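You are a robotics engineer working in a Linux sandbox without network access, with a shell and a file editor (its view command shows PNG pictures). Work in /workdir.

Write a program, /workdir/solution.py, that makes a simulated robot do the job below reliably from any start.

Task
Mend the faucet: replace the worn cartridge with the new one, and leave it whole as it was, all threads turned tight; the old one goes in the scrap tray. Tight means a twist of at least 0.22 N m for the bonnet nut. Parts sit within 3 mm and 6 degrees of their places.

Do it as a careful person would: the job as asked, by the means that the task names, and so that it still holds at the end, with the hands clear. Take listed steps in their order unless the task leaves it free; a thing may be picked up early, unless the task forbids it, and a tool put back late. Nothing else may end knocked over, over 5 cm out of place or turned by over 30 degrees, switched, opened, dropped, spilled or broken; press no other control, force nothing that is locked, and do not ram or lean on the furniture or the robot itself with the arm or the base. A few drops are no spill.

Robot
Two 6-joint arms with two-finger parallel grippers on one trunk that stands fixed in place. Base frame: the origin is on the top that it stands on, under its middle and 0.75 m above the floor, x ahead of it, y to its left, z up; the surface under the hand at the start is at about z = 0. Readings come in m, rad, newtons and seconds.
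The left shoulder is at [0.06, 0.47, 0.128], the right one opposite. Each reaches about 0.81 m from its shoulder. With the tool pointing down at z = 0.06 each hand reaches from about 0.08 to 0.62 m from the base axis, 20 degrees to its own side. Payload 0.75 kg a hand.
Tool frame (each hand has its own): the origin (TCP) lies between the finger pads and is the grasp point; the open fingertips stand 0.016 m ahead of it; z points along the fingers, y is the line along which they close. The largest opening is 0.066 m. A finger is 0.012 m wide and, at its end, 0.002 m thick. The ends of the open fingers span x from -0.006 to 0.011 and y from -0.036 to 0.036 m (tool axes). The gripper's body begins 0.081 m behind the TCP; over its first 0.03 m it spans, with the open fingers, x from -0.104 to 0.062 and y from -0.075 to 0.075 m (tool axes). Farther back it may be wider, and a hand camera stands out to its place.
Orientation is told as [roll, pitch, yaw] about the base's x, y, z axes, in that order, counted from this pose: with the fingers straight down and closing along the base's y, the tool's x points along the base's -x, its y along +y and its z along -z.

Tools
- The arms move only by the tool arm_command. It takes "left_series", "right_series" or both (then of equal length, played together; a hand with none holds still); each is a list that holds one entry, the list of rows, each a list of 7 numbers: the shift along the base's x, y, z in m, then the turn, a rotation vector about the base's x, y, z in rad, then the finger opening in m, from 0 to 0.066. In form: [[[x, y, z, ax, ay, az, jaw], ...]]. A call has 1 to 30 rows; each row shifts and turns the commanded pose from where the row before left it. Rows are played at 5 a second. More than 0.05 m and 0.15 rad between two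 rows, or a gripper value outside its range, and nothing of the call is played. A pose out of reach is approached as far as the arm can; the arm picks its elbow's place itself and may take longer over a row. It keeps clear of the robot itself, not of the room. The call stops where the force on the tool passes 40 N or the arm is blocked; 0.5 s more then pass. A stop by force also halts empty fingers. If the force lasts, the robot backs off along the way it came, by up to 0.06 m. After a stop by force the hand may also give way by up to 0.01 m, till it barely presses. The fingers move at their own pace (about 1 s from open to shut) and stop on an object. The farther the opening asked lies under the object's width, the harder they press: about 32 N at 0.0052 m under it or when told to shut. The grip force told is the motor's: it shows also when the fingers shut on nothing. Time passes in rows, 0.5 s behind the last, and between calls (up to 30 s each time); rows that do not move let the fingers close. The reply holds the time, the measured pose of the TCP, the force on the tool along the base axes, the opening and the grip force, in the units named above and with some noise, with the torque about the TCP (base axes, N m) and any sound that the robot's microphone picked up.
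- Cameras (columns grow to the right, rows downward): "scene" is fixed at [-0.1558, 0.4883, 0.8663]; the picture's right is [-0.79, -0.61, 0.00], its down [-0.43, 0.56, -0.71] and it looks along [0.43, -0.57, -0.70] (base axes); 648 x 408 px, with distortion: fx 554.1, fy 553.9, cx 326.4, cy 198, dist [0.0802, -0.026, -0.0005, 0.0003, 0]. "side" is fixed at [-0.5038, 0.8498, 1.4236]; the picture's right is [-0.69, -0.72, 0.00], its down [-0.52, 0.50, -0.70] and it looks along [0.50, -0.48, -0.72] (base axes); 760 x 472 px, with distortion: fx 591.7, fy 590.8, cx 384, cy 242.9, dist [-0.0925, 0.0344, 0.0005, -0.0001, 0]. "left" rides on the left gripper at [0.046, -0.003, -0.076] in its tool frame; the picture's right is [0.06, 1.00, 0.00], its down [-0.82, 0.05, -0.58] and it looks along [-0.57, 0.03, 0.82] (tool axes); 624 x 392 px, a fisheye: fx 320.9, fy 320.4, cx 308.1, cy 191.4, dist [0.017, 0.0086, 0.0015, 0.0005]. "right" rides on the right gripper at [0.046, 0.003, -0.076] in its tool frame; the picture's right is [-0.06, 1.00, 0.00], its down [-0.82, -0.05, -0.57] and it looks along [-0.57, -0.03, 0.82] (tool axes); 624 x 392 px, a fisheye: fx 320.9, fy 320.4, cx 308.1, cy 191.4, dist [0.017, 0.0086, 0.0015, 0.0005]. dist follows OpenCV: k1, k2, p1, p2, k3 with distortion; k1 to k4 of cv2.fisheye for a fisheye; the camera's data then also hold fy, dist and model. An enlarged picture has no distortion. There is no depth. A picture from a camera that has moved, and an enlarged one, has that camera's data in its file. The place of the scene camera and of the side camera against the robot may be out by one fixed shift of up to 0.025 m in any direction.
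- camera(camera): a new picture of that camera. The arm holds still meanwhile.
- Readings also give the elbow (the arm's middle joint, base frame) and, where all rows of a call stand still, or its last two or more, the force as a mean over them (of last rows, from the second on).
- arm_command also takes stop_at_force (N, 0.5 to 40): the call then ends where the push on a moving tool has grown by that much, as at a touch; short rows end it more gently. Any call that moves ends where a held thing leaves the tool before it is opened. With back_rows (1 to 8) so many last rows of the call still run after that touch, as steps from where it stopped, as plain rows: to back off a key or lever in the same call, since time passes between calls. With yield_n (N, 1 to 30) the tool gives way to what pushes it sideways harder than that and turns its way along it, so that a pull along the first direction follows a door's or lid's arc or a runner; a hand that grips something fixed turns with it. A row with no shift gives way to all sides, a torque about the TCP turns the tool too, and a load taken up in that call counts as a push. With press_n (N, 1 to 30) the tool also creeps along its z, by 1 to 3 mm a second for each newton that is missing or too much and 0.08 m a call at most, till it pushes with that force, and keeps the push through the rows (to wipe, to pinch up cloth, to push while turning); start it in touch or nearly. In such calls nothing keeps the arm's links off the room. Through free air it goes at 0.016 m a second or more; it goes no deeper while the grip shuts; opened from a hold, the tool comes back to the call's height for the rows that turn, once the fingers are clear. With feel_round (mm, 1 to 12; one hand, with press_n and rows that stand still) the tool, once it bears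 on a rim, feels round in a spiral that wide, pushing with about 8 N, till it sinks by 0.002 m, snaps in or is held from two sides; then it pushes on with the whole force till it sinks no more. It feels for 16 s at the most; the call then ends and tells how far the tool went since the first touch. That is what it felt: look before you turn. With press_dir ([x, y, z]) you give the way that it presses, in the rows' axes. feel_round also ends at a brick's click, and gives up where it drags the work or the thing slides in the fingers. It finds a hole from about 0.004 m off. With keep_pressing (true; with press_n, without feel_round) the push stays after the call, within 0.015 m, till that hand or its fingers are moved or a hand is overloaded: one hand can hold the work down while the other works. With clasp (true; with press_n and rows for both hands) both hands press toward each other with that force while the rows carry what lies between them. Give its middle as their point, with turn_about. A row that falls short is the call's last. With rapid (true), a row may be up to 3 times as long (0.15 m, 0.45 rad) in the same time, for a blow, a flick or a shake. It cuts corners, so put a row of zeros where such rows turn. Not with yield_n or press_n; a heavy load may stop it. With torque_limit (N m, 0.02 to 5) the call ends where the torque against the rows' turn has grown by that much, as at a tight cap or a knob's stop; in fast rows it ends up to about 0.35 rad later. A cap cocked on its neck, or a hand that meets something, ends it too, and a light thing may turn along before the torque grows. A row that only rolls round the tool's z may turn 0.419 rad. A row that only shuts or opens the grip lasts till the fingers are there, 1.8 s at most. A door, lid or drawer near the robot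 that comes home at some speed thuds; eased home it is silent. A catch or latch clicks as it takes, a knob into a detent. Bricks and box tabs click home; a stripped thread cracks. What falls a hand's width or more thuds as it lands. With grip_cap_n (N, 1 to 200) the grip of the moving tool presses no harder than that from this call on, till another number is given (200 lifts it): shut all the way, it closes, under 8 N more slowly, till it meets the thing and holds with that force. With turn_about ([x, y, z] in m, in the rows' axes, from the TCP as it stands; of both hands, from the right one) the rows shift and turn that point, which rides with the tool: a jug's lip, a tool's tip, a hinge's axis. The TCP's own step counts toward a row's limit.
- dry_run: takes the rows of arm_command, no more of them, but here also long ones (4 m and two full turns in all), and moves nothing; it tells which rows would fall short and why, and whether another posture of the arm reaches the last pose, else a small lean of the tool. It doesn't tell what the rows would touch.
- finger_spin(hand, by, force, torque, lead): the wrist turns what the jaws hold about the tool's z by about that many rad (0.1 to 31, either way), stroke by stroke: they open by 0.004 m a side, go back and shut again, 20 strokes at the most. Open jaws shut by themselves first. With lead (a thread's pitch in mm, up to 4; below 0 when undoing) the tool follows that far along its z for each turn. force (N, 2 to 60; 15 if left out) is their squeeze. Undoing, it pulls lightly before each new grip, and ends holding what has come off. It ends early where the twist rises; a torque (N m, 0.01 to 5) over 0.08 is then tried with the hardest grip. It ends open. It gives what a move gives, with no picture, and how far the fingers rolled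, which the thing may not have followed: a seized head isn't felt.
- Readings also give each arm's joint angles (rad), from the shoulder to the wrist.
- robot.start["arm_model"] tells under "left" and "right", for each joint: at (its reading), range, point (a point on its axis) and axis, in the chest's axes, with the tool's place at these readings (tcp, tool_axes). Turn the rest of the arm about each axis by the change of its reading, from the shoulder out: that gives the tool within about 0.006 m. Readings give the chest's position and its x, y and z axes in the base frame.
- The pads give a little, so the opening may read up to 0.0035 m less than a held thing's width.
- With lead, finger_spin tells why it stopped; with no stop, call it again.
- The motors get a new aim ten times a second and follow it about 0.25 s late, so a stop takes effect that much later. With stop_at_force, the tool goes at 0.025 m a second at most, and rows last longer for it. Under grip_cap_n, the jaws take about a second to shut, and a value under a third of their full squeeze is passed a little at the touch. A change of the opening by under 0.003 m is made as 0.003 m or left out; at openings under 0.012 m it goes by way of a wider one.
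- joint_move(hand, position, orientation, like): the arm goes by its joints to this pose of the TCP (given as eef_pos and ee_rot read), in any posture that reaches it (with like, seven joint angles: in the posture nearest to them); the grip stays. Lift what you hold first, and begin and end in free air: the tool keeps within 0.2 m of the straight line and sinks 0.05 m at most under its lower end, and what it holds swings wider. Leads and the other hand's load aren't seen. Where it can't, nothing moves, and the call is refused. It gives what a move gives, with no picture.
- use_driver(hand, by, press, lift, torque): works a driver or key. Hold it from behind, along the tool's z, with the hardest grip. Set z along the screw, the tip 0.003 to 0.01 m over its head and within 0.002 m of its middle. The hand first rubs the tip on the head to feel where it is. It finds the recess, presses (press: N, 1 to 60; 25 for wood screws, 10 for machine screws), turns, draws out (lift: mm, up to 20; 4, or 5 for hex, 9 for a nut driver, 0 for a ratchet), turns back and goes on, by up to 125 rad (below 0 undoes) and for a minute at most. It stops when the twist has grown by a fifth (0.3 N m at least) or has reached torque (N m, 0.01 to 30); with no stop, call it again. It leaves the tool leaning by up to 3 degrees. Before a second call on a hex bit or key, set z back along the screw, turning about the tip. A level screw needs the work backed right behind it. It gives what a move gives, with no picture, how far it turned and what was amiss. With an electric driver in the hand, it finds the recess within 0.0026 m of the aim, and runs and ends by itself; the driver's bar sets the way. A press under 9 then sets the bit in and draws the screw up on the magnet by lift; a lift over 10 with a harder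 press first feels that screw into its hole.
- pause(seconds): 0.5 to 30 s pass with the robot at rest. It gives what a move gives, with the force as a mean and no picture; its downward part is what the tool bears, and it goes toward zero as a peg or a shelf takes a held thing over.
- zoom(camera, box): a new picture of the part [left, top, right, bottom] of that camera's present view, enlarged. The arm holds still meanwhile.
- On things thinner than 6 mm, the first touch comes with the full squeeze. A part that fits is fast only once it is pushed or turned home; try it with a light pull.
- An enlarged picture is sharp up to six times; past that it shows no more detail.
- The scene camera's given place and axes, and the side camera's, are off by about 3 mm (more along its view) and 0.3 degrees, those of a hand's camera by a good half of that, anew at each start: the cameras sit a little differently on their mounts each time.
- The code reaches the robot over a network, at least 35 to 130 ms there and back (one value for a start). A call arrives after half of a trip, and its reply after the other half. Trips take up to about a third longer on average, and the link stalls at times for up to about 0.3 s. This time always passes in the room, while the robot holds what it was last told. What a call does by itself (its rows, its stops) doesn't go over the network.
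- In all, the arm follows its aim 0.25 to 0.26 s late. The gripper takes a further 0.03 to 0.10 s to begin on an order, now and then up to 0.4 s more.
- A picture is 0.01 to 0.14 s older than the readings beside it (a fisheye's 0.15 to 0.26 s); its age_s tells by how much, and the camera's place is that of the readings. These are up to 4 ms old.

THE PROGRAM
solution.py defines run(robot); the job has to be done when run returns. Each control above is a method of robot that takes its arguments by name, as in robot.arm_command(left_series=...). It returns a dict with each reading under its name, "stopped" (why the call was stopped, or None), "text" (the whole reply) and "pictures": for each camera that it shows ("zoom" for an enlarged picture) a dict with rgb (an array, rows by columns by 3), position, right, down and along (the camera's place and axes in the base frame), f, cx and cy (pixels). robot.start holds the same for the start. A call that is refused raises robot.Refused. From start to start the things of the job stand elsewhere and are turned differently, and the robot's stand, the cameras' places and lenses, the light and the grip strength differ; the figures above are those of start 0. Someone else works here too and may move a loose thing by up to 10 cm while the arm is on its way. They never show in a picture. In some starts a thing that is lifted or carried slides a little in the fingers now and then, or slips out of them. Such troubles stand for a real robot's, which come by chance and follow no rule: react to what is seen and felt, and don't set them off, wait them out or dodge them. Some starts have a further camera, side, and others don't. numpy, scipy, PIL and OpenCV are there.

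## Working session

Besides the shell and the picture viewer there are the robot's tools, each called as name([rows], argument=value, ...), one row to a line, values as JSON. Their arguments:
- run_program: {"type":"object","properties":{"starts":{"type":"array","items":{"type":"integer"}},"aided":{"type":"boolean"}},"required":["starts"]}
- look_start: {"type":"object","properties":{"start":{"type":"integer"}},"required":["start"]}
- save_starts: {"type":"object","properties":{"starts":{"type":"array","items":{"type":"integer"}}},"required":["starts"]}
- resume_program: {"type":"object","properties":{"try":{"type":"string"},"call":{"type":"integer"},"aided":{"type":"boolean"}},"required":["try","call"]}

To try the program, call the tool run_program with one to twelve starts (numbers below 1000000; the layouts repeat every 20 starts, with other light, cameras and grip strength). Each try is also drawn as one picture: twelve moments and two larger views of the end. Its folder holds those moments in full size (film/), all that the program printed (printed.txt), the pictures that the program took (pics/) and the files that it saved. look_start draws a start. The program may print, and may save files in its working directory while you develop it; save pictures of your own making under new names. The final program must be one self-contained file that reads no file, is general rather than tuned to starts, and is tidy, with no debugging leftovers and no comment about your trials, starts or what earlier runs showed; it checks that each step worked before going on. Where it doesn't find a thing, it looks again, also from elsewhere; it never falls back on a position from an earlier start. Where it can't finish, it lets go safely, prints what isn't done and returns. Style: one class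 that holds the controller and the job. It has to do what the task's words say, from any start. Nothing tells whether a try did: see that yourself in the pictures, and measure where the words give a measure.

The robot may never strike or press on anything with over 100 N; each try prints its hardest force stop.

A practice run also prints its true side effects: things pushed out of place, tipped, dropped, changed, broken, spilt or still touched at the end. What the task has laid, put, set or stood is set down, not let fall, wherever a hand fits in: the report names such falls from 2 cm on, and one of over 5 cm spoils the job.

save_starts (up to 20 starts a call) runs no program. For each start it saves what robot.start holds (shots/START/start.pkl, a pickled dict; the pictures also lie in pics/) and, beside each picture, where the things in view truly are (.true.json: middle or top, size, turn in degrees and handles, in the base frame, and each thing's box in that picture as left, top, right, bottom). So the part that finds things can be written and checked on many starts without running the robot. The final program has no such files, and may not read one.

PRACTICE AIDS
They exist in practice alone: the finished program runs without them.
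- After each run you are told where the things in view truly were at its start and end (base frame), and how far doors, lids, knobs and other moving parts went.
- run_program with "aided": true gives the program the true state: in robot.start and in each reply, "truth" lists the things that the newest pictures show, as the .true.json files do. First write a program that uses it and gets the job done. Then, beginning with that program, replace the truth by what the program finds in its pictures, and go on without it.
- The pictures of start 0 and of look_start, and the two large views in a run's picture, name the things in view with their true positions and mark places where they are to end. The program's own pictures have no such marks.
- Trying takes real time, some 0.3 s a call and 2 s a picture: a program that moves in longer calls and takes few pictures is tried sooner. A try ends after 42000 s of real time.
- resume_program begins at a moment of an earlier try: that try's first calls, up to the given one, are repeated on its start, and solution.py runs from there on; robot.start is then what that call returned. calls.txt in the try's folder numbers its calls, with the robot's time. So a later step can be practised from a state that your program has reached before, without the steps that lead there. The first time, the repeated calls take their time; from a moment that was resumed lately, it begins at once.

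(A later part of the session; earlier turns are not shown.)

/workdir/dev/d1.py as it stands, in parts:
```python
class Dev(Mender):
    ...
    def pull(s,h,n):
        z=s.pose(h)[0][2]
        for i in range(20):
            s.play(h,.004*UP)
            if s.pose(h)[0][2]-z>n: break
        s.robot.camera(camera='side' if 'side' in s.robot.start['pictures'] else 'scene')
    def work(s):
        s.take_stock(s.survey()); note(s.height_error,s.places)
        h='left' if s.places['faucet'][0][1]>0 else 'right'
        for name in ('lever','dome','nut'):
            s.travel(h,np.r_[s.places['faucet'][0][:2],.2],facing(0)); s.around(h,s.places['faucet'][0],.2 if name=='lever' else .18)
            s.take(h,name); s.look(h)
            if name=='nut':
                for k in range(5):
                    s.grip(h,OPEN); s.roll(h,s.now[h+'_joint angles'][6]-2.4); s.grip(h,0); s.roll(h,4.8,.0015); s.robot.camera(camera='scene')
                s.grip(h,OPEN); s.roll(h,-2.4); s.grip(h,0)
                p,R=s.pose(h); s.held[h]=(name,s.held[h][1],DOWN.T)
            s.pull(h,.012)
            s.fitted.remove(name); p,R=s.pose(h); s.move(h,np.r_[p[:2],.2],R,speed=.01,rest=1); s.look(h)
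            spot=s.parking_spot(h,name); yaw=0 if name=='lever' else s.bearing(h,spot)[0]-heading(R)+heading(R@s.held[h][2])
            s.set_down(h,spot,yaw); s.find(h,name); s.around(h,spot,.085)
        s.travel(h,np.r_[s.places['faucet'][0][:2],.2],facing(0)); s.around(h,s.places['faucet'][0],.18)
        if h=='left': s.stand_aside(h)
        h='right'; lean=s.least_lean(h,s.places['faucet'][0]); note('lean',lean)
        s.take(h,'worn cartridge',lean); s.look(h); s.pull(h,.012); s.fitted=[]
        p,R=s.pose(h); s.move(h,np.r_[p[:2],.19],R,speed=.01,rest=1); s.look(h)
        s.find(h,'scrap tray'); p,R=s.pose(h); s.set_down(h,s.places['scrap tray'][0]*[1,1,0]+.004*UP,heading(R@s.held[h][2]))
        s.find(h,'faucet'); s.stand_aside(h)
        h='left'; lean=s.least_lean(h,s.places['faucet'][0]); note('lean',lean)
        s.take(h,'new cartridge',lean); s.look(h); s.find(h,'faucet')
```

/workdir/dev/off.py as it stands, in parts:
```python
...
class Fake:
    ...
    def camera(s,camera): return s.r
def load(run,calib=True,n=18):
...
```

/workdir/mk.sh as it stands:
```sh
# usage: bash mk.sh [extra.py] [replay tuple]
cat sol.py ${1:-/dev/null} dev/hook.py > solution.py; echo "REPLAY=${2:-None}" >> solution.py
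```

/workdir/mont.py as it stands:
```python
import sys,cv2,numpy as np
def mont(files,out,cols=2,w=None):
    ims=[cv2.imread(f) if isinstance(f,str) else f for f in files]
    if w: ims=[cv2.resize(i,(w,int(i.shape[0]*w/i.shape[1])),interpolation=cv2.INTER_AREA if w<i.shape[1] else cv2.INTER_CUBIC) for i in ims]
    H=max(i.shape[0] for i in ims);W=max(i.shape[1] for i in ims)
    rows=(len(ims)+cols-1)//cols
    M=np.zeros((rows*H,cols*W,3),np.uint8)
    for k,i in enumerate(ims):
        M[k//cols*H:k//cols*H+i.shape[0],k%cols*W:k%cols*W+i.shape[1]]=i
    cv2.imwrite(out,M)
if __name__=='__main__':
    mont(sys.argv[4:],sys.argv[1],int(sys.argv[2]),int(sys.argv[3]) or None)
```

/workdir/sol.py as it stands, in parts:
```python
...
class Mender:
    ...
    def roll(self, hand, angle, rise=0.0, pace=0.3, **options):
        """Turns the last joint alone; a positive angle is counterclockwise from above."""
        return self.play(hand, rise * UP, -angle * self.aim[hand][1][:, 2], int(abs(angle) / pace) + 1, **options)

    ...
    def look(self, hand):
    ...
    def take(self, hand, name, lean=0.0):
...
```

```bash
cd /workdir; grep -v 'steer<descend' runs/016_start3/out.txt | sed -n 40,125p | cut -c1-230
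```

```text
40 r move<stand_aside<survey p=[ 242.5 -481.9  288.9] z=[-2.1  0.5] yaw=-0.6 F=[4.6, -0.4, 4.0] Tz=0.01 o=0.066 
    # {'left': np.float64(-0.0011527029736342462), 'right': np.float64(9.518408261195057e-05)} {'faucet': (array([0.2124, 0.055 , 0.0005]), np.float64(0.7196583716417702)), 'scrap tray': (array([ 0.3152, -0.1762, -0.0041]), np.flo
41 l move<travel p=[210.8  56.6 196.1] z=[0.4 1.2] yaw=-0.2 F=[-3.1, 8.7, -3.6] Tz=-0.04 o=0.066 
42 l move<around p=[212.4  54.8 199.2] z=[-1.5  1.5] yaw=-144.0 F=[-3.4, 8.6, -3.2] Tz=0.03 o=0.066 
43 cam left |faucet [201, 35, 50] -49 0 |new [293, 276, 42] -157 0 |dome [223, 54, 105] -49 0 |lever [203, 37, 144] -49 0
44 l move<around p=[214.3  55.  200.4] z=[-0.1  2. ] yaw=4.3 F=[-2.3, 8.9, -3.6] Tz=-0.02 o=0.066 
45 cam left |faucet [201, 35, 50] -49 0 |new [293, 276, 42] -157 0 |dome [223, 54, 105] -49 0 |lever [203, 37, 144] -49 0
46 l move<travel<find p=[212.4  52.1 194. ] z=[0.2 1.3] yaw=41.3 F=[3.3, -11.0, 2.8] Tz=0.0 o=0.066 
47 cam left |faucet [201, 35, 50] -49 0 |new [293, 276, 42] -157 0 |dome [223, 54, 105] -49 0 |lever [203, 37, 144] -49 0
    # faucet [211.9  55.1  -0.5] 41.2 0.41
48 l move<take p=[212.   54.3 186.9] z=[ 0.2 -0. ] yaw=41.3 F=[3.5, -10.4, 2.2] Tz=0.02 o=0.066 
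    # miss [0.4 0.5 0.8] True
60 l grip<take p=[212.8  55.1 147.4] z=[0.2 0.2] yaw=41.3 F=[-1.6, 5.5, 0.8] Tz=0.02 o=0.0391 
61 cam left |faucet [201, 35, 50] -49 0 |new [293, 276, 42] -157 0 |dome [223, 54, 105] -49 0 |lever [203, 37, 144] -49 0
62 l pull p=[212.8  55.1 147.6] z=[0.1 0.4] yaw=41.3 F=[0.0, 3.0, -3.7] Tz=-0.04 o=0.0391 
63 l pull p=[212.8  55.4 147.6] z=[-0.   0.6] yaw=41.4 F=[-0.9, 2.7, -10.3] Tz=0.07 o=0.0394 
64 l pull p=[212.7  57.5 150.9] z=[-0.3  1.3] yaw=41.7 F=[-1.4, 4.7, -3.3] Tz=0.04 o=0.0394 ['heard: pop']
65 l pull p=[212.6  57.7 154. ] z=[-0.3  1.5] yaw=41.6 F=[-1.0, 4.3, -5.2] Tz=-0.02 o=0.0394 
66 l pull p=[212.8  57.7 156.6] z=[-0.4  1.6] yaw=41.6 F=[-0.7, 3.0, -4.4] Tz=0.02 o=0.0394 
67 l pull p=[212.8  57.2 161.4] z=[-0.4  1.6] yaw=41.6 F=[-1.3, 3.5, -4.6] Tz=-0.02 o=0.0394 
68 cam side |faucet [201, 37, 50] -48 0 |new [293, 276, 42] -157 0 |dome [223, 57, 105] -48 0 |lever [203, 39, 158] -48 1 |worn [223, 57, 104] -48 0
69 l move p=[212.4  56.1 197.1] z=[-0.6  1.9] yaw=41.3 F=[-0.9, -0.1, -0.4] Tz=-0.03 o=0.0 ['stopped in row 5 (left hand): the held thing left the tool; the commanded pose is now the measured one']
70 cam left |faucet [201, 37, 50] -48 0 |new [293, 276, 42] -157 0 |dome [223, 57, 105] -48 0 |lever [230, -203, 22] 145 136 |worn [223, 57, 104] -48 0
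71 l move<travel<set_down p=[118.2 182.4 201.4] z=[-0.2  0.1] yaw=0.6 F=[1.6, -6.8, 2.4] Tz=0.01 o=0.0 
72 l move<travel<set_down p=[114.1 184.7  66.3] z=[ 0.2 -1. ] yaw=-0.1 F=[0.1, -0.5, 3.3] Tz=0.05 o=0.0 
    # set [115.6 185.1  -3.7]
84 l grip<let_go<set_down p=[117.5 202.6  18.9] z=[-0.5  3.9] yaw=0.0 F=[-1.7, 5.6, 12.6] Tz=-0.04 o=0.0514 ['stops so far: 1, the hardest at 51 N', 'stopped in row 1 (left hand): the force on the tool passed its limit at 51 N (th
85 l move<steer<let_go p=[116.1 190.1  23.8] z=[0.2 1.5] yaw=0.3 F=[0.7, -1.5, -4.0] Tz=-0.04 o=0.066 ['stops so far: 1, the hardest at 51 N']
86 l move<steer<let_go p=[115.2 186.3  33.7] z=[0.3 0.4] yaw=-0.1 F=[-0.3, 0.1, -5.4] Tz=-0.02 o=0.066 ['stops so far: 1, the hardest at 51 N']
87 l move<steer<let_go p=[116.  185.2  44.8] z=[0.1 0.4] yaw=-0.4 F=[0.0, 0.5, -5.3] Tz=-0.06 o=0.066 ['stops so far: 1, the hardest at 51 N']
88 l move<steer<let_go p=[116.3 184.1  56.5] z=[ 0.3 -0.4] yaw=-0.0 F=[-0.7, -2.5, -4.5] Tz=-0.05 o=0.066 ['stops so far: 1, the hardest at 51 N']
89 l move<travel<find p=[116.8 184.2  85.3] z=[0.2 0.2] yaw=0.0 F=[0.2, -1.5, -4.8] Tz=-0.06 o=0.066 ['stops so far: 1, the hardest at 51 N']
90 cam left |faucet [201, 37, 50] -48 0 |new [293, 276, 42] -157 0 |dome [223, 57, 105] -48 0 |lever [237, -218, 14] 143 175 |worn [223, 57, 104] -48 0
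    # lever [128.6 172.4   0. ] -0.0 0.01
91 l move<around p=[116.  183.7  91.7] z=[-1.2  2.2] yaw=-153.0 F=[-0.5, 4.0, -0.2] Tz=0.06 o=0.066 ['stops so far: 1, the hardest at 51 N']
92 cam left |faucet [201, 37, 50] -48 0 |new [293, 276, 42] -157 0 |dome [223, 57, 105] -48 0 |lever [237, -218, 14] 143 175 |worn [223, 57, 104] -48 0
93 l move<around p=[117.1 180.5  88.4] z=[0.2 1.3] yaw=-4.7 F=[0.7, -0.1, 2.4] Tz=0.06 o=0.066 ['stops so far: 1, the hardest at 51 N']
94 cam left |faucet [201, 37, 50] -48 0 |new [293, 276, 42] -157 0 |dome [223, 57, 105] -48 0 |lever [237, -218, 14] 143 175 |worn [223, 57, 104] -48 0
95 l move<travel p=[116.  182.6 195.6] z=[0.  2.5] yaw=-4.6 F=[0.1, -0.1, -4.4] Tz=0.01 o=0.066 ['stops so far: 1, the hardest at 51 N']
96 l move<travel p=[211.5  55.1 203.6] z=[-0.1 -0.5] yaw=-0.4 F=[-4.2, 9.0, -3.0] Tz=0.01 o=0.066 ['stops so far: 1, the hardest at 51 N']
97 l move<around p=[213.   51.9 185.3] z=[-1.2  0.9] yaw=-144.2 F=[-0.8, 2.3, -0.5] Tz=0.01 o=0.066 ['stops so far: 1, the hardest at 51 N']
98 cam left |faucet [201, 37, 50] -48 0 |new [293, 276, 42] -157 0 |dome [223, 57, 105] -48 0 |lever [237, -218, 14] 143 175 |worn [223, 57, 104] -48 0
99 l move<around p=[212.6  55.5 171.4] z=[-0.5  2. ] yaw=4.4 F=[3.1, -7.1, 0.6] Tz=0.0 o=0.066 ['stops so far: 1, the hardest at 51 N']
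100 cam left |faucet [201, 37, 50] -48 0 |new [293, 276, 42] -157 0 |dome [223, 57, 105] -48 0 |lever [237, -218, 14] 143 175 |worn [223, 57, 104] -48 0
101 l move<travel<find p=[211.5  55.7 193. ] z=[0.2 1.4] yaw=41.2 F=[0.8, -1.8, -3.9] Tz=-0.01 o=0.066 ['stops so far: 1, the hardest at 51 N']
102 cam left |faucet [201, 37, 50] -48 0 |new [293, 276, 42] -157 0 |dome [223, 57, 105] -48 0 |lever [237, -218, 14] 143 175 |worn [223, 57, 104] -48 0
    # faucet [212.   57.9  -0.6] 42.0 0.38
103 l move<take p=[211.1  57.7 157.5] z=[ 0.8 -0.1] yaw=41.9 F=[3.3, -10.7, 1.2] Tz=-0.08 o=0.066 ['stops so far: 1, the hardest at 51 N']
    # miss [ 0.1  0.4 -0.2] True
116 l grip<take p=[212.1  58.5 112.2] z=[-0.1  0.2] yaw=42.1 F=[-1.6, 2.7, 4.8] Tz=-0.04 o=0.0547 ['stops so far: 1, the hardest at 51 N']
117 cam left |faucet [201, 37, 50] -48 0 |new [293, 276, 42] -157 0 |dome [223, 57, 105] -48 0 |nut [223, 57, 102] -48 0 |lever [237, -218, 14] 143 175 |worn [223, 57, 104] -48 0
118 l pull p=[212.   58.5 112.2] z=[-0.1  0.2] yaw=42.1 F=[-1.3, 4.0, -2.8] Tz=0.0 o=0.0547 ['stops so far: 1, the hardest at 51 N']
119 l pull p=[211.9  58.4 114.8] z=[-0.3  0.4] yaw=42.1 F=[-1.3, 5.1, -3.4] Tz=-0.02 o=0.0547 ['stops so far: 1, the hardest at 51 N']
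120 l pull p=[212.   58.5 117.1] z=[-0.2  0.6] yaw=42.0 F=[-0.3, 3.9, -3.9] Tz=0.01 o=0.0547 ['stops so far: 1, the hardest at 51 N']
121 l pull p=[212.1  58.4 120. ] z=[-0.3  0.7] yaw=42.1 F=[0.5, 2.2, -4.8] Tz=-0.04 o=0.0547 ['stops so far: 1, the hardest at 51 N']
122 l pull p=[211.9  58.1 123. ] z=[-0.4  0.9] yaw=42.1 F=[-0.7, 1.2, -5.0] Tz=0.01 o=0.0547 ['stops so far: 1, the hardest at 51 N']
123 l pull p=[211.8  58.  125.7] z=[-0.4  1.1] yaw=42.1 F=[0.1, -0.2, -5.3] Tz=-0.02 o=0.0547 ['stops so far: 1, the hardest at 51 N']
124 cam side |faucet [201, 37, 50] -48 0 |new [293, 276, 42] -157 0 |dome [223, 57, 118] -48 1 |nut [223, 57, 102] -48 0 |lever [237, -218, 14] 143 175 |worn [223, 57, 104] -48 0
125 l move p=[211.9  56.6 194.5] z=[-0.7  1.8] yaw=42.2 F=[-0.1, -1.6, -4.8] Tz=-0.04 o=0.0547 ['stops so far: 1, the hardest at 51 N']
126 cam left |faucet [201, 37, 50] -48 0 |new [293, 276, 42] -157 0 |dome [223, 56, 187] -48 2 |nut [223, 57, 102] -48 0 |lever [237, -218, 14] 143 175
127 l move<travel<set_down p=[334.6 140.9 211.9] z=[-2.5  0.1] yaw=-49.9 F=[-5.4, 6.3, -2.6] Tz=0.01 o=0.0547 ['stops so far: 1, the hardest at 51 N']
128 l move<travel<set_down p=[337.5 140.2  69.5] z=[ 0.2 -0.6] yaw=-50.6 F=[0.1, -0.1, 2.4] Tz=0.04 o=0.0547 ['stops so far: 1, the hardest at 51 N']
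    # set [336.9 138.7   1.3]
139 l grip<let_go<set_down p=[336.4 139.6  21.1] z=[0.3 0.2] yaw=-50.4 F=[-0.1, -1.4, 2.7] Tz=-0.01 o=0.0658 ['stops so far: 1, the hardest at 51 N']
140 l move<steer<let_go p=[333.2 143.   21.3] z=[-0.5  1.2] yaw=-50.4 F=[-1.2, 1.8, -2.7] Tz=0.02 o=0.0658 ['stops so far: 1, the hardest at 51 N']
141 l move<steer<let_go p=[335.1 140.7  28.2] z=[-0.2  0.9] yaw=-49.9 F=[0.9, -1.9, -4.4] Tz=0.02 o=0.0658 ['stops so far: 1, the hardest at 51 N']
142 l move<steer<let_go p=[337.6 138.1  38.6] z=[0.2 0.3] yaw=-49.9 F=[0.8, -1.5, -4.9] Tz=-0.02 o=0.0658 ['stops so far: 1, the hardest at 51 N']
143 l move<steer<let_go p=[336.9 138.7  48.9] z=[0.1 0.5] yaw=-49.9 F=[0.8, -2.7, -5.4] Tz=0.0 o=0.0658 ['stops so far: 1, the hardest at 51 N']
144 l move<travel<find p=[338.9 136.   89.5] z=[0.4 0.1] yaw=-50.3 F=[1.2, -1.1, -4.7] Tz=0.02 o=0.0658 ['stops so far: 1, the hardest at 51 N']
145 cam left |faucet [201, 37, 50] -48 0 |new [293, 276, 42] -157 0 |dome [348, 136, 17] -140 0 |nut [223, 57, 102] -48 0 |lever [237, -218, 14] 143 175
    # dome [337.8 137.5  -0.4] -50.2 0.38
146 l move<around p=[334.8 139.3  92.3] z=[-2.9 -1.1] yaw=-124.4 F=[-2.5, 1.8, -1.9] Tz=0.0 o=0.0658 ['stops so far: 1, the hardest at 51 N']
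147 cam left |faucet [201, 37, 50] -48 0 |new [293, 276, 42] -157 0 |dome [348, 136, 17] -140 0 |nut [223, 57, 102] -48 0 |lever [237, -218, 14] 143 175 |worn [223, 57, 104] -48 0
148 l move<around p=[336.4 140.8  89.8] z=[-1.  2.] yaw=24.2 F=[-3.0, 4.8, -0.1] Tz=-0.01 o=0.0658 ['stops so far: 1, the hardest at 51 N']
149 cam left |faucet [201, 37, 50] -48 0 |new [293, 276, 42] -157 0 |dome [348, 136, 17] -140 0 |nut [223, 57, 102] -48 0 |lever [237, -218, 14] 143 175
150 l move<travel p=[337.8 138.  193. ] z=[-1.7  3. ] yaw=24.2 F=[0.6, -1.9, -3.6] Tz=-0.01 o=0.0658 ['stops so far: 1, the hardest at 51 N']
151 l move<travel p=[211.5  58.1 202.9] z=[-0.2 -0. ] yaw=0.0 F=[-1.0, 1.2, -3.4] Tz=0.0 o=0.0658 ['stops so far: 1, the hardest at 51 N']
152 l move<around p=[212.4  59.1 190.4] z=[-2.3  2. ] yaw=-144.1 F=[-1.4, 6.0, -0.7] Tz=0.01 o=0.0658 ['stops so far: 1, the hardest at 51 N']
153 cam left |faucet [201, 37, 50] -48 0 |new [293, 276, 42] -157 0 |dome [348, 136, 17] -140 0 |nut [223, 57, 102] -48 0 |lever [237, -218, 14] 143 175 |worn [223, 57, 104] -48 0
154 l move<around p=[213.2  56.5 178. ] z=[-0.4  1.9] yaw=4.5 F=[0.4, 0.0, 1.2] Tz=-0.01 o=0.0658 ['stops so far: 1, the hardest at 51 N']
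155 cam left |faucet [201, 37, 50] -48 0 |new [293, 276, 42] -157 0 |dome [348, 136, 17] -140 0 |nut [223, 57, 102] -48 0 |lever [237, -218, 14] 143 175 |worn [223, 57, 104] -48 0
156 l move<travel<find p=[212.   58.1 189.8] z=[0.2 1.6] yaw=42.0 F=[0.9, -1.6, -4.2] Tz=-0.01 o=0.0658 ['stops so far: 1, the hardest at 51 N']
157 cam left |faucet [201, 37, 50] -48 0 |new [293, 276, 42] -157 0 |dome [348, 136, 17] -140 0 |nut [223, 57, 102] -48 0 |lever [237, -218, 14] 143 175 |worn [223, 57, 104] -48 0
    # faucet [211.8  57.4  -0.4] 42.3 0.35
158 l move<take p=[210.9  56.4 158.3] z=[ 0.4 -0.1] yaw=42.2 F=[3.7, -10.9, 1.1] Tz=-0.01 o=0.0658 ['stops so far: 1, the hardest at 51 N']
    # miss [ 0.2 -0.1  0.5] True
```

```bash
cd /workdir; python3 mont.py m1.png 2 620 runs/016_start3/pics/073_left.png runs/016_start3/pics/081_side.png runs/016_start3/pics/083_left.png runs/016_start0/pics/0{73,74,75,72,71,76}_right.png 2>&1 | tail -1; ls runs/016_start0/pics | grep png | tr '\n' ' '; cat runs/016_start3/printed.txt | head -30; sed -n 66,72p runs/016_start3/calls.txt | cut -c1-250
```

```text
AttributeError: 'NoneType' object has no attribute 'shape'
000_left.png 000_right.png 000_scene.png 000_side.png 005_left.png 007_left.png 009_left.png 012_left.png 014_left.png 017_left.png 019_left.png 021_left.png 024_left.png 028_right.png 030_right.png 032_right.png 035_right.png 037_right.png 040_right.png 042_right.png 044_right.png 047_right.png 052_right.png 055_right.png 057_right.png 075_right.png 081_side.png 084_right.png 107_right.png 109_right.png 112_right.png 117_right.png 119_right.png 122_right.png 140_right.png 147_side.png 149_right.png 172_right.png 174_right.png 177_right.png 181_right.png 184_right.png 186_right.png 200_right.png 206_scene.png 211_scene.png 216_scene.png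 221_scene.png 226_scene.png 235_side.png 237_right.png 258_right.png 260_right.png 262_right.png 266_right.png 269_right.png 271_right.png 282_right.png 289_side.png 291_right.png 293_right.png 314_right.png 318_left.png 330_left.png 333_left.png 66 108.3 s arm_command
67 109.1 s arm_command
68 109.2 s camera
69 111.1 s arm_command
70 111.2 s camera
71 113.0 s arm_command
72 114.8 s arm_command
```

```bash
cd /workdir; for s in 0 9; do echo == $s; grep -E ' pull |#|grip<take|heard|stopped' runs/016_start$s/out.txt | cut -c1-150 | sed 's/z=\[[^]]*\] //' | head -70; done
```

```text
== 0
    # {'left': np.float64(0.002744680282523932), 'right': np.float64(0.004402028066187984)} {'faucet': (array([ 0.3696, -0.0759,  0.0006]), np.float64
    # faucet [369.3 -75.5   0.1] 0.8 0.4
    # miss [ 0.   0.1 -2.5] True
61 r grip<take p=[369.9 -76.3 143.1] yaw=0.8 F=[1.4, 1.7, 3.7] Tz=-0.03 o=0.0394 
63 r pull p=[369.9 -76.3 143.2] yaw=0.8 F=[-5.1, -5.6, -8.1] Tz=-0.03 o=0.0394 
64 r pull p=[369.3 -76.7 146.7] yaw=0.7 F=[-4.1, -4.3, -7.2] Tz=0.02 o=0.0394 ['heard: pop']
65 r pull p=[369.3 -76.6 147.8] yaw=0.8 F=[-1.4, -2.2, -7.3] Tz=-0.01 o=0.0394 
66 r pull p=[369.5 -76.7 151.8] yaw=0.7 F=[-2.7, -3.3, -8.1] Tz=0.0 o=0.0394 
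67 r pull p=[369.3 -77.1 156.5] yaw=0.7 F=[-3.8, -4.4, -3.7] Tz=0.01 o=0.0394 
    # set [208.5 -99.9   0.2]
    # lever [208.4 -99.3  -0.5] -0.6 0.4
    # faucet [369.3 -75.4  -0.5] 0.7 0.38
    # miss [-2.   0.  -0.1] True
118 r grip<take p=[367.3 -75.3 112.4] yaw=0.9 F=[-6.4, -8.6, 1.0] Tz=-0.03 o=0.0547 
120 r pull p=[366.6 -76.4 112.5] yaw=0.9 F=[-6.9, -8.1, -1.3] Tz=0.01 o=0.0547 
121 r pull p=[367.5 -75.5 118.2] yaw=0.8 F=[-6.5, -9.3, -2.9] Tz=0.01 o=0.0547 
122 r pull p=[367.3 -75.6 120.1] yaw=0.7 F=[-6.2, -7.7, -3.3] Tz=0.04 o=0.0547 
123 r pull p=[367.3 -75.1 123.3] yaw=0.8 F=[-6.4, -7.5, -4.2] Tz=-0.01 o=0.0547 
124 r pull p=[367.3 -75.5 126.2] yaw=0.8 F=[-4.1, -6.8, -3.9] Tz=0.01 o=0.0547 
    # set [204.1  -2.9   0.6]
    # dome [204.2  -3.1  -0.3] 72.7 0.37
    # faucet [369.2 -75.3  -0.7] 0.7 0.37
    # miss [ 0.8 -1.3  0.3] True
172 r grip<take p=[369.2 -76.4 112.3] yaw=0.5 F=[-2.4, -3.5, 0.4] Tz=-0.09 o=0.0483 
202 r pull p=[368.9 -76.3 112.9] yaw=49.3 F=[-0.6, -1.0, -4.6] Tz=-0.01 o=0.0479 
203 r pull p=[368.7 -76.4 115.3] yaw=49.2 F=[-0.3, -1.5, -6.0] Tz=0.03 o=0.0476 
204 r pull p=[368.2 -76.6 119.4] yaw=49.2 F=[-0.5, -0.9, -5.7] Tz=-0.02 o=0.0476 
205 r pull p=[368.3 -76.5 122.7] yaw=49.2 F=[-1.2, -0.4, -6.0] Tz=0.0 o=0.0476 
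206 r pull p=[368.3 -76.6 126.8] yaw=49.2 F=[-0.3, -0.7, -6.0] Tz=-0.01 o=0.0476 
    # set [ 258.2 -232.4   -4.7]
    # nut [ 258.1 -231.8   -1.4] 49.9 0.3
    # lean 0.0
    # faucet [369.2 -75.3   0.1] 0.8 0.37
    # miss [-1.3 -0.3 -0.7] True
250 r grip<take p=[368.2 -76.7 128.3] yaw=51.9 F=[3.0, 1.5, -0.5] Tz=0.05 o=0.0218 
252 r pull p=[368.1 -76.9 128.4] yaw=51.9 F=[-2.3, -2.7, -6.5] Tz=-0.01 o=0.0218 
253 r pull p=[367.5 -77.3 132. ] yaw=51.9 F=[-6.1, -7.0, -14.3] Tz=0.0 o=0.0218 
254 r pull p=[367.5 -77.7 134.8] yaw=51.9 F=[-5.0, -5.2, -13.6] Tz=0.0 o=0.0218 
255 r pull p=[367.3 -77.7 137.2] yaw=52.0 F=[-4.7, -6.1, -15.3] Tz=-0.02 o=0.0218 
256 r pull p=[367.3 -77.8 141.2] yaw=51.9 F=[-6.0, -6.4, -14.4] Tz=-0.02 o=0.0218 
    # scrap tray [ 373.3 -295.    -5.9] -0.6 0.4
    # set [ 374.9 -293.1    3.7]
    # faucet [370.3 -75.5   0.4] 0.7 0.33
    # lean 0.47123889803846897
    # new cartridge [307.1 144.7   1.9] 0.0 0.51
    # miss [0.8 0.2 0.9] True
295 l grip<take p=[305.1 147.4  70.7] yaw=-52.7 F=[-2.5, 3.6, 1.2] Tz=0.04 o=0.0218 
    # faucet [370.  -71.6   0.8] 1.3 0.16
== 9
    # {'left': np.float64(0.0018953466290114285), 'right': np.float64(0.002288795581802509)} {'faucet': (array([ 0.3746, -0.1116,  0.0001]), np.float6
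    # faucet [ 375.  -110.7   -0.2] -24.7 0.41
    # miss [-0.4  0.4 -0.8] True
61 r grip<take p=[ 374.1 -111.8  145.6] yaw=-24.7 F=[-3.6, -4.8, 6.4] Tz=-0.03 o=0.0392 
63 r pull p=[ 374.2 -111.8  145.6] yaw=-24.7 F=[-8.6, -9.6, -3.3] Tz=0.01 o=0.0392 
64 r pull p=[ 374.5 -111.4  148.2] yaw=-24.7 F=[-6.6, -5.5, -4.7] Tz=0.02 o=0.0392 ['heard: pop']
65 r pull p=[ 374.4 -111.4  152. ] yaw=-24.7 F=[-7.5, -8.3, -4.4] Tz=-0.02 o=0.0392 
66 r pull p=[ 374.7 -111.4  156. ] yaw=-24.7 F=[-6.9, -8.4, -5.0] Tz=-0.01 o=0.0392 
67 r pull p=[ 374.5 -111.2  158.5] yaw=-24.8 F=[-4.7, -5.7, -4.3] Tz=0.04 o=0.0392 
    # set [228.5 -36.    0.3]
    # lever [229.1 -35.   -0.5] -1.3 0.4
    # faucet [ 375.  -110.9   -0.4] -24.6 0.41
    # miss [0.1 0.2 0.6] True
116 r grip<take p=[ 374.7 -110.8  112.4] yaw=-24.7 F=[3.8, 3.0, 9.3] Tz=0.04 o=0.0549 
118 r pull p=[ 374.7 -110.8  112.5] yaw=-24.7 F=[-4.3, -3.9, -0.1] Tz=0.0 o=0.0549 
119 r pull p=[ 374.2 -111.3  114.6] yaw=-24.7 F=[-4.9, -5.2, -1.9] Tz=0.02 o=0.0549 
120 r pull p=[ 374.1 -111.5  116.4] yaw=-24.7 F=[-3.1, -4.5, -2.6] Tz=-0.01 o=0.0549 
121 r pull p=[ 374.1 -111.   119.9] yaw=-24.8 F=[-3.8, -4.6, -3.7] Tz=0.01 o=0.0549 
122 r pull p=[ 373.7 -111.4  120.9] yaw=-24.7 F=[-1.3, -2.2, -2.9] Tz=-0.01 o=0.0549 
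123 r pull p=[ 373.6 -111.4  124.4] yaw=-24.7 F=[0.2, -1.1, -3.3] Tz=0.02 o=0.0549 
124 r pull p=[ 373.6 -111.4  127.8] yaw=-24.7 F=[-0.5, -1.1, -5.6] Tz=-0.02 o=0.0549 
    # set [ 244.7 -227.3    0.3]
    # dome [ 244.9 -226.4   -0.7] 52.8 0.38
    # faucet [ 374.9 -110.9   -0.3] -24.5 0.39
    # miss [-0.8 -0.5  0.9] True
171 r grip<take p=[ 373.9 -111.5  111.3] yaw=-24.9 F=[0.5, 0.7, 5.8] Tz=-0.06 o=0.0482 
201 r pull p=[ 374.4 -112.1  112.4] yaw=47.0 F=[1.7, -0.1, -1.4] Tz=0.01 o=0.0476 
202 r pull p=[ 373.8 -112.4  114.7] yaw=46.9 F=[4.6, 4.4, -3.8] Tz=-0.02 o=0.0476 
203 r pull p=[ 373.9 -112.1  116. ] yaw=47.1 F=[2.0, 0.8, -5.7] Tz=0.01 o=0.0476 
204 r pull p=[ 374.1 -111.9  121.1] yaw=47.1 F=[0.1, 0.3, -5.0] Tz=0.01 o=0.0476 
205 r pull p=[ 373.6 -112.2  122.6] yaw=47.2 F=[1.1, 0.6, -5.6] Tz=0.02 o=0.0476 
206 r pull p=[ 373.8 -111.8  127.1] yaw=47.2 F=[1.1, 1.4, -5.5] Tz=0.02 o=0.0476 
    # set [ 187.5 -120.1   -3.9]
    # nut [ 187.  -120.6   -1.3] 69.9 0.33
    # lean 0.0
    # faucet [ 374.7 -111.2    0.2] -24.8 0.37
    # miss [ 1.6 -0.  -0.6] True
255 r grip<take p=[ 375.5 -110.9  127.4] yaw=48.5 F=[0.2, 0.4, 4.8] Tz=-0.03 o=0.0216 
257 r pull p=[ 375.5 -110.9  127.5] yaw=48.5 F=[-4.1, -4.1, -4.1] Tz=-0.06 o=0.0216 
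258 r pull p=[ 375.  -111.6  127.4] yaw=48.8 F=[-4.8, -4.2, -9.2] Tz=0.01 o=0.0216 
259 r pull p=[ 374.7 -112.5  127.8] yaw=48.8 F=[-5.7, -6.5, -13.9] Tz=-0.01 o=0.0216 
260 r pull p=[ 374.8 -113.3  129.1] yaw=48.6 F=[-5.4, -4.8, -13.4] Tz=-0.02 o=0.0216 
261 r pull p=[ 374.7 -114.2  130.1] yaw=48.5 F=[-3.6, -5.3, -16.0] Tz=-0.04 o=0.0216 
262 r pull p=[ 374.7 -114.2  133.1] yaw=48.5 F=[-5.4, -5.3, -15.1] Tz=0.0 o=0.0216 
263 r pull p=[ 374.7 -114.3  136.7] yaw=48.5 F=[-4.8, -4.4, -15.6] Tz=-0.02 o=0.0216 
264 r pull p=[ 374.7 -114.5  139.9] yaw=48.5 F=[-4.2, -4.4, -15.6] Tz=-0.01 o=0.0216 
    # scrap tray [ 336.8 -335.1   -6.5] -5.2 0.39
    # set [ 340.1 -334.2    4. ]
    # faucet [ 374.8 -114.3    0.6] -26.1 0.35
    # lean 0.6283185307179586
    # new cartridge [382.9  97.3   1. ] 0.0 0.5
    # miss [ 0.   0.8 -1.7] True
306 l grip<take p=[380.3 101.7  68.6] yaw=-48.8 F=[-2.5, 1.7, 2.2] Tz=-0.02 o=0.0216 
    # faucet [ 369.6 -123.8    0.4] -26.0 0.1
```

```bash
cd /workdir; python3 mont.py m1.png 2 620 runs/016_start3/pics/073_left.png runs/016_start3/pics/081_side.png runs/016_start3/pics/083_left.png runs/016_start0/pics/084_right.png; grep -n "" runs/016_start3/out.txt | sed -n '200,320p' | grep -v -E 'steer| cam ' | cut -c1-190 | sed 's/.stops so far[^]]*//' | head -50
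```

```text
200:189 l roll p=[217.9  60.2 109.3] z=[-1.7  1.8] yaw=108.8 F=[-0.4, -1.2, 2.2] Tz=-0.01 o=0.066 []
201:190 l grip p=[213.3  58.7 109. ] z=[-2.1  1.8] yaw=108.5 F=[-1.5, -1.2, 1.8] Tz=0.06 o=0.0482 []
202:191 l roll p=[213.4  58.7 109. ] z=[-2.1  1.8] yaw=108.5 F=[-3.3, 4.1, 0.3] Tz=-0.04 o=0.0482 []
204:193 l grip p=[219.9  61.5 109.1] z=[-2.3  1.9] yaw=109.4 F=[-1.5, 5.0, -0.4] Tz=-0.02 o=0.066 []
205:194 l roll p=[220.1  61.7 109.1] z=[-2.4  1.8] yaw=109.6 F=[-1.1, 2.5, 0.0] Tz=-0.04 o=0.066 []
206:195 l grip p=[213.3  59.4 109.2] z=[-2.7  1.7] yaw=109.0 F=[-3.1, -1.3, 3.8] Tz=-0.02 o=0.0485 []
207:196 l roll p=[213.3  59.4 109.2] z=[-2.7  1.7] yaw=109.0 F=[-2.0, -3.0, 4.8] Tz=-0.02 o=0.0485 []
209:198 l grip p=[221.1  62.1 108.9] z=[-2.8  1.5] yaw=110.3 F=[-1.4, 3.5, 0.0] Tz=-0.01 o=0.066 []
210:199 l roll p=[222.2  61.3 107.2] z=[-1.6  1.7] yaw=-27.0 F=[1.5, -3.7, 1.0] Tz=-0.02 o=0.066 []
211:200 l grip p=[215.2  57.7 107. ] z=[-1.9  1.4] yaw=-27.8 F=[0.2, -6.4, 0.6] Tz=-0.01 o=0.048 []
212:201 l pull p=[215.2  57.7 107. ] z=[-1.9  1.4] yaw=-27.8 F=[-1.8, -3.0, -8.4] Tz=0.08 o=0.048 []
213:202 l pull p=[215.5  61.2 107.5] z=[-2.1  2.3] yaw=-27.7 F=[-4.4, 3.3, -14.1] Tz=0.02 o=0.048 []
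214:203 l pull p=[215.5  64.1 107.9] z=[-2.3  3. ] yaw=-27.6 F=[-3.5, 7.3, -16.0] Tz=0.03 o=0.048 []
215:204 l pull p=[215.2  64.7 109.1] z=[-2.6  3.4] yaw=-27.6 F=[-5.0, 8.0, -18.0] Tz=0.04 o=0.048 []
216:205 l pull p=[215.1  64.8 112.4] z=[-2.6  3.7] yaw=-27.7 F=[-5.5, 7.9, -19.5] Tz=0.02 o=0.0478 []
217:206 l pull p=[215.4  65.9 113.4] z=[-2.5  4.1] yaw=-27.8 F=[-5.4, 7.2, -21.9] Tz=0.08 o=0.0475 []
218:207 l pull p=[217.7  67.3 116.3] z=[-2.5  4.4] yaw=-27.5 F=[-3.9, 8.2, -22.5] Tz=0.02 o=0.0478 []
219:208 l pull p=[218.3  68.1 118.3] z=[-2.6  4.7] yaw=-27.4 F=[-3.7, 8.5, -22.3] Tz=0.02 o=0.0478 []
220:209 l pull p=[219.4  67.4 121.7] z=[-2.6  4.7] yaw=-27.4 F=[-3.2, 7.8, -22.8] Tz=0.02 o=0.0478 []
222:211 l move p=[221.7  62.4 195.9] z=[-2.8  5.2] yaw=-27.3 F=[-3.0, 5.2, -24.7] Tz=-0.01 o=0.0478 []
224:213 l move<travel<set_down p=[213.6  76.7 153.9] z=[-4.5 10. ] yaw=-32.1 F=[-4.4, 11.4, -21.9] Tz=0.01 o=0.0478 [
225:214 l move<travel<set_down p=[209.9 100.6 121.6] z=[-5.1 11.4] yaw=-38.8 F=[-3.8, 15.0, -4.1] Tz=-0.12 o=0.0478 [
231:    # set [101.9 255.3  87.3]
232:220 l grip<let_go<set_down p=[ 98.3 255.2 107.3] z=[0.2 0.2] yaw=-79.3 F=[-0.4, 0.5, 1.7] Tz=-0.03 o=0.066 []
237:225 l move<travel<find p=[103.1 252.2  93. ] z=[ 0.4 -1.3] yaw=-78.7 F=[-0.1, -0.6, 3.1] Tz=0.01 o=0.066 []
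239:    # nut [114.6 247.3  -0.1] -80.5 0.04
240:227 l move<around p=[116.6 256.5  89.9] z=[ 1.5 -0.7] yaw=-147.9 F=[15.1, 0.3, 8.4] Tz=0.61 o=0.066 []
242:229 l move<around p=[ 77.4 259.8  81.6] z=[ 1.4 -1.1] yaw=-14.4 F=[0.2, 11.8, 16.2] Tz=-0.28 o=0.0643 []
244:231 l move<travel p=[ 76.8 257.9 196.4] z=[ 1.5 -0.3] yaw=-12.7 F=[-0.9, -1.3, -3.5] Tz=-0.02 o=0.066 []
245:232 l move<travel p=[210.1  58.  202.4] z=[ 0.  -0.3] yaw=-0.7 F=[-2.7, 8.9, -3.8] Tz=0.01 o=0.066 []
246:233 l move<around p=[213.6  55.6 182.3] z=[-1.4  1.4] yaw=-143.5 F=[0.4, -1.2, 3.3] Tz=0.01 o=0.066 []
248:235 l move<around p=[211.9  56.5 173.7] z=[-0.4  2. ] yaw=4.2 F=[1.1, -3.3, -0.1] Tz=-0.03 o=0.066 []
250:237 l move<stand_aside p=[238.3 479.4 288.1] z=[-0.4 -1.5] yaw=0.1 F=[-2.1, -0.8, -5.0] Tz=0.04 o=0.066 []
251:    # lean 0.10471975511965978
252:238 r move<travel<find p=[200.2  13.  194. ] z=[-0.  -0.6] yaw=73.6 F=[-3.3, -13.1, -5.1] Tz=-0.01 o=0.066 []
254:    # faucet [217.7  69.    0.5] 37.8 0.03
255:240 r move<take p=[215.8  67.8 170.3] z=[1.4 5.5] yaw=73.8 F=[-4.3, -13.9, -4.3] Tz=0.0 o=0.066 []
263:    # miss [ 0.3 -0.1 -0. ] True
264:248 r grip<take p=[218.1  67.4 130.4] z=[1.8 5.5] yaw=73.7 F=[-0.4, -0.1, -3.3] Tz=0.02 o=0.0 []
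266:250 r pull p=[217.9  67.4 134.9] z=[1.8 5.5] yaw=73.7 F=[-0.9, -3.9, -4.3] Tz=-0.02 o=0.0 []
267:251 r pull p=[218.2  67.8 140.9] z=[1.9 5.7] yaw=73.7 F=[-1.3, -5.2, -4.7] Tz=-0.02 o=0.0 []
268:252 r pull p=[218.4  67.8 147.4] z=[2. 6.] yaw=73.8 F=[-2.1, -7.6, -5.3] Tz=0.04 o=0.0 []
270:254 r move p=[218.4  68.9 197. ] z=[2.1 6.9] yaw=73.9 F=[-4.4, -15.4, -6.0] Tz=-0.05 o=0.0 []
272:256 r move<travel<find p=[ 318.  -174.7  198.9] z=[-0.2 -0.1] yaw=48.8 F=[5.7, 7.4, 2.5] Tz=0.0 o=0.0 []
274:    # scrap tray [ 324.2 -175.8   -5.1] 12.6 0.49
275:258 r move<travel<set_down p=[ 320.  -178.2  111.2] z=[4.  4.4] yaw=49.1 F=[3.8, 4.7, 1.2] Tz=-0.03 o=0.0 []
287:    # set [ 324.2 -175.4   -0.6]
288:270 r grip<let_go<set_down p=[ 322.9 -177.1   62.8] z=[3.9 4.2] yaw=48.7 F=[1.7, 1.0, 3.2] Tz=0.01 o=0.0655 []
293:275 r move<travel<find p=[ 326.1 -173.4  202.9] z=[4.1 4.3] yaw=49.1 F=[0.8, 1.6, -3.0] Tz=-0.01 o=0.0655 []
294:276 r move<travel<find p=[202.9  15.3 208.2] z=[0.5 1.1] yaw=73.7 F=[-4.7, -14.0, -4.7] Tz=0.0 o=0.0655 []
```

View /workdir/m1.png

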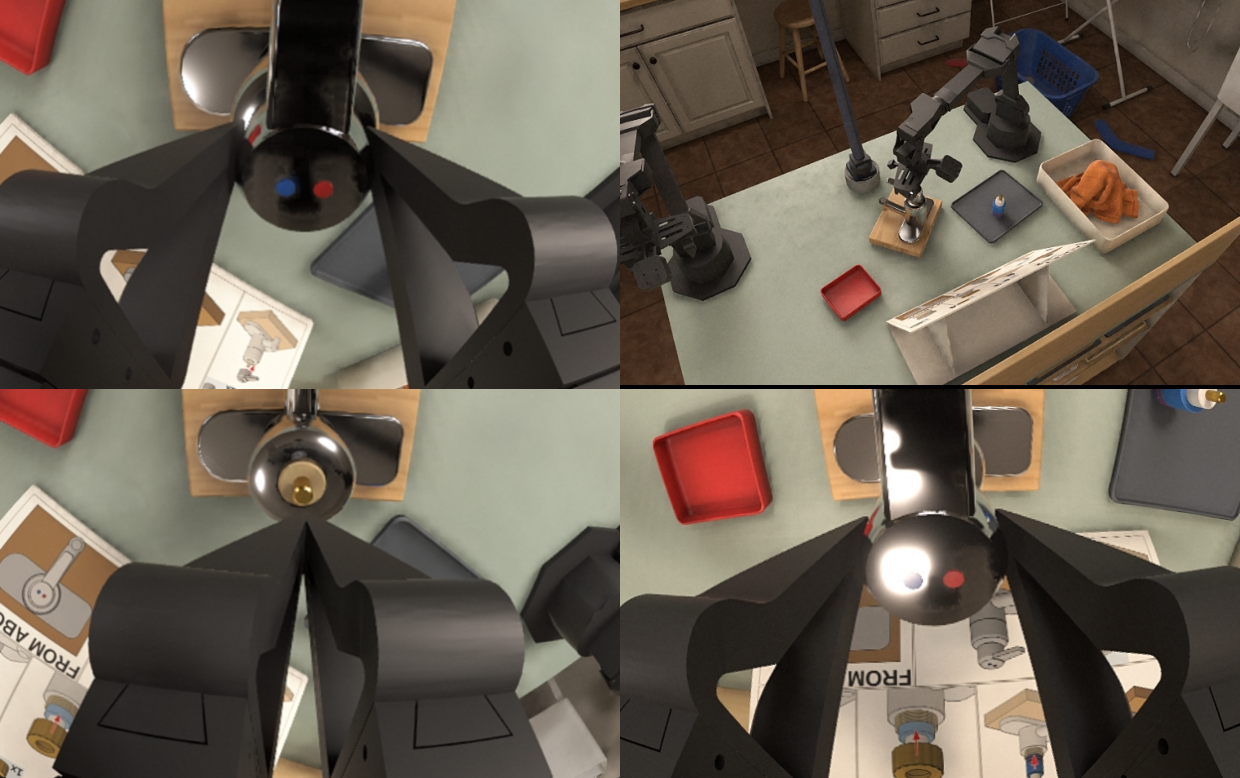

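```bash
cd /workdir; cat > dev/t8.py <<'E'
import pickle,numpy as np
for run,rng in(('016_start3',range(169,184)),('016_start0',range(172,182))):
    L=pickle.load(open(f'runs/{run}/log.pkl','rb'))
    for i in rng:
        n,k,r=L[i]
        if n=='camera':continue
        h='left' if 'left_series' in k else 'right'
        s=np.array(k[h+'_series'][0])
        print(i,len(s),s[:,:6].sum(0).round(3),r[h+'_joint angles'],r[h+'_wrist_torque'][2],r['stopped'],[t[:200] for t in r['text'].split('\n') if not t.startswith(('left','right','chest','time','stops so'))])
L=pickle.load(open(f'runs/016_start3/log.pkl','rb'))
print(L[69][2]['text'])
E
python3 dev/t8.py; cat runs/016_start3/printed.txt | head
```

```text
169 1 [-0.     0.    -0.003 -0.003  0.003  0.001] [1.222, 0.326, 0.0, 1.522, 0.005, 1.232, 1.929] -0.03 None []
170 1 [-0.     0.    -0.002 -0.002  0.003 -0.   ] [1.222, 0.326, 0.0, 1.525, 0.005, 1.227, 1.929] 0.0 None []
171 1 [0. 0. 0. 0. 0. 0.] [1.222, 0.326, 0.0, 1.527, 0.005, 1.225, 1.929] -0.01 None []
173 1 [0. 0. 0. 0. 0. 0.] [1.22, 0.326, 0.0, 1.531, 0.007, 1.222, 1.929] 0.0 None []
174 2 [ 0.     0.     0.    -0.008 -0.025 -0.47 ] [1.213, 0.326, 0.0, 1.538, 0.028, 1.213, 1.443] 0.0 None []
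175 1 [0. 0. 0. 0. 0. 0.] [1.211, 0.326, 0.0, 1.541, 0.03, 1.21, 1.442] -0.03 None []
176 17 [0.000e+00 0.000e+00 2.000e-03 8.400e-02 2.520e-01 4.793e+00] [1.22, 0.353, 0.0, 1.497, 0.002, 1.257, 3.049] -0.08 None []
178 1 [0. 0. 0. 0. 0. 0.] [1.22, 0.354, 0.0, 1.497, 0.002, 1.274, 3.056] 0.01 None []
179 3 [0.    0.    0.    0.012 0.034 0.655] [1.22, 0.354, 0.0, 1.497, 0.002, 1.274, 3.061] -0.02 None []
180 1 [0. 0. 0. 0. 0. 0.] [1.216, 0.354, 0.0, 1.497, 0.005, 1.271, 3.061] 0.01 None []
181 17 [0.000e+00 0.000e+00 2.000e-03 8.400e-02 2.520e-01 4.793e+00] [1.216, 0.354, 0.0, 1.497, 0.005, 1.271, 3.061] -0.03 None []
183 1 [0. 0. 0. 0. 0. 0.] [1.208, 0.354, 0.0, 1.497, 0.014, 1.271, 3.06] 0.02 None []
172 1 [0. 0. 0. 0. 0. 0.] [0.88, 0.525, 0.0, 1.187, 0.049, 1.442, 0.853] -0.09 None []
174 1 [0. 0. 0. 0. 0. 0.] [0.88, 0.525, 0.0, 1.187, 0.051, 1.445, 0.853] 0.01 None []
175 6 [ 0.     0.     0.    -0.073  0.039 -1.545] [0.887, 0.538, 0.0, 1.166, 0.038, 1.47, 2.405] 0.01 None []
176 1 [0. 0. 0. 0. 0. 0.] [0.887, 0.539, 0.0, 1.162, 0.033, 1.471, 2.407] 0.01 None []
177 17 [ 0.000e+00  0.000e+00  2.000e-03  2.260e-01 -1.210e-01  4.793e+00] [0.878, 0.552, 0.0, 1.138, 0.059, 1.499, -2.389] -0.07 None []
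179 1 [0. 0. 0. 0. 0. 0.] [0.878, 0.553, 0.0, 1.131, 0.056, 1.508, -2.403] -0.03 None []
180 17 [ 0.     0.     0.    -0.226  0.121 -4.796] [0.888, 0.548, 0.0, 1.162, 0.037, 1.477, 2.402] 0.0 None []
181 1 [0. 0. 0. 0. 0. 0.] [0.885, 0.548, 0.0, 1.157, 0.037, 1.48, 2.409] 0.0 None []
time: 111.1
left_eef_pos: [0.2149, 0.0425, 0.1942]
left_ee_rot: [-0.024, 0.016, 0.691]
left_ft_force: [-0.9, -0.1, -0.4]
left_wrist_torque: [0.02, 0.07, -0.03]
left_opening: 0.0
left_grip_force: 25.6
left_joint angles: [1.22, 0.312, 0.0, 1.262, 0.007, 1.538, 1.911]
left_elbow: [0.1112, 0.33, 0.3951]
right_eef_pos: [0.2404, -0.4823, 0.2891]
right_ee_rot: [0.01, 0.035, -0.005]
right_ft_force: [1.0, 0.0, -0.1]
right_wrist_torque: [0.04, 0.01, 0.01]
right_opening: 0.066
right_grip_force: 0.0
right_joint angles: [-0.077, -0.539, 0.0, 1.866, 0.007, 1.852, -0.07]
right_elbow: [-0.043, -0.462, 0.4161]
left joints allow a turn about the tool's z of: [4.887, -1.047]
chest position: [0.0001, -0.0001, 0.1282]
chest axes: [[1.0, 0.0, 0.0], [0.0, 1.0, 0.0], [0.0, 0.0, 1.0]]
stopped in row 5 (left hand): the held thing left the tool; the commanded pose is now the measured one
```

```bash
cd /workdir; python3 - <<'E'
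s=open('dev/d1.py').read()
s=s.replace("s.take(h,'worn cartridge',lean); s.look(h); s.pull(h,.012); s.fitted=[]","""s.take(h,'worn cartridge',lean); s.look(h)
        for i in range(12):
            s.roll(h,.6*(-1)**i,.004,pace=.15)
            if i%3==2: s.robot.camera(camera='scene')
        return""")
open('dev/d2.py','w').write(s)
E
bash mk.sh dev/d2.py "('016_start9',256)"; sed -n 255,257p runs/016_start9/calls.txt; python3 - <<'E'
import cv2
im=cv2.imread('/workdir/runs/016_start3/pics/081_side.png'); a=cv2.resize(im[60:300,280:480],None,fx=3,fy=3,interpolation=cv2.INTER_CUBIC)
import glob
f=sorted(glob.glob('/workdir/runs/016_start9/pics/*scene.png'))[2]
im=cv2.imread(f); print(im.shape); b=cv2.resize(im[60:300,200:460],None,fx=3,fy=3,interpolation=cv2.INTER_CUBIC)
import numpy as np
cv2.imwrite('/workdir/m1.png',np.hstack([a,b]))
E
```

```text
255 369.7 s arm_command
256 369.9 s camera
257 370.7 s arm_command
(408, 648, 3)
```

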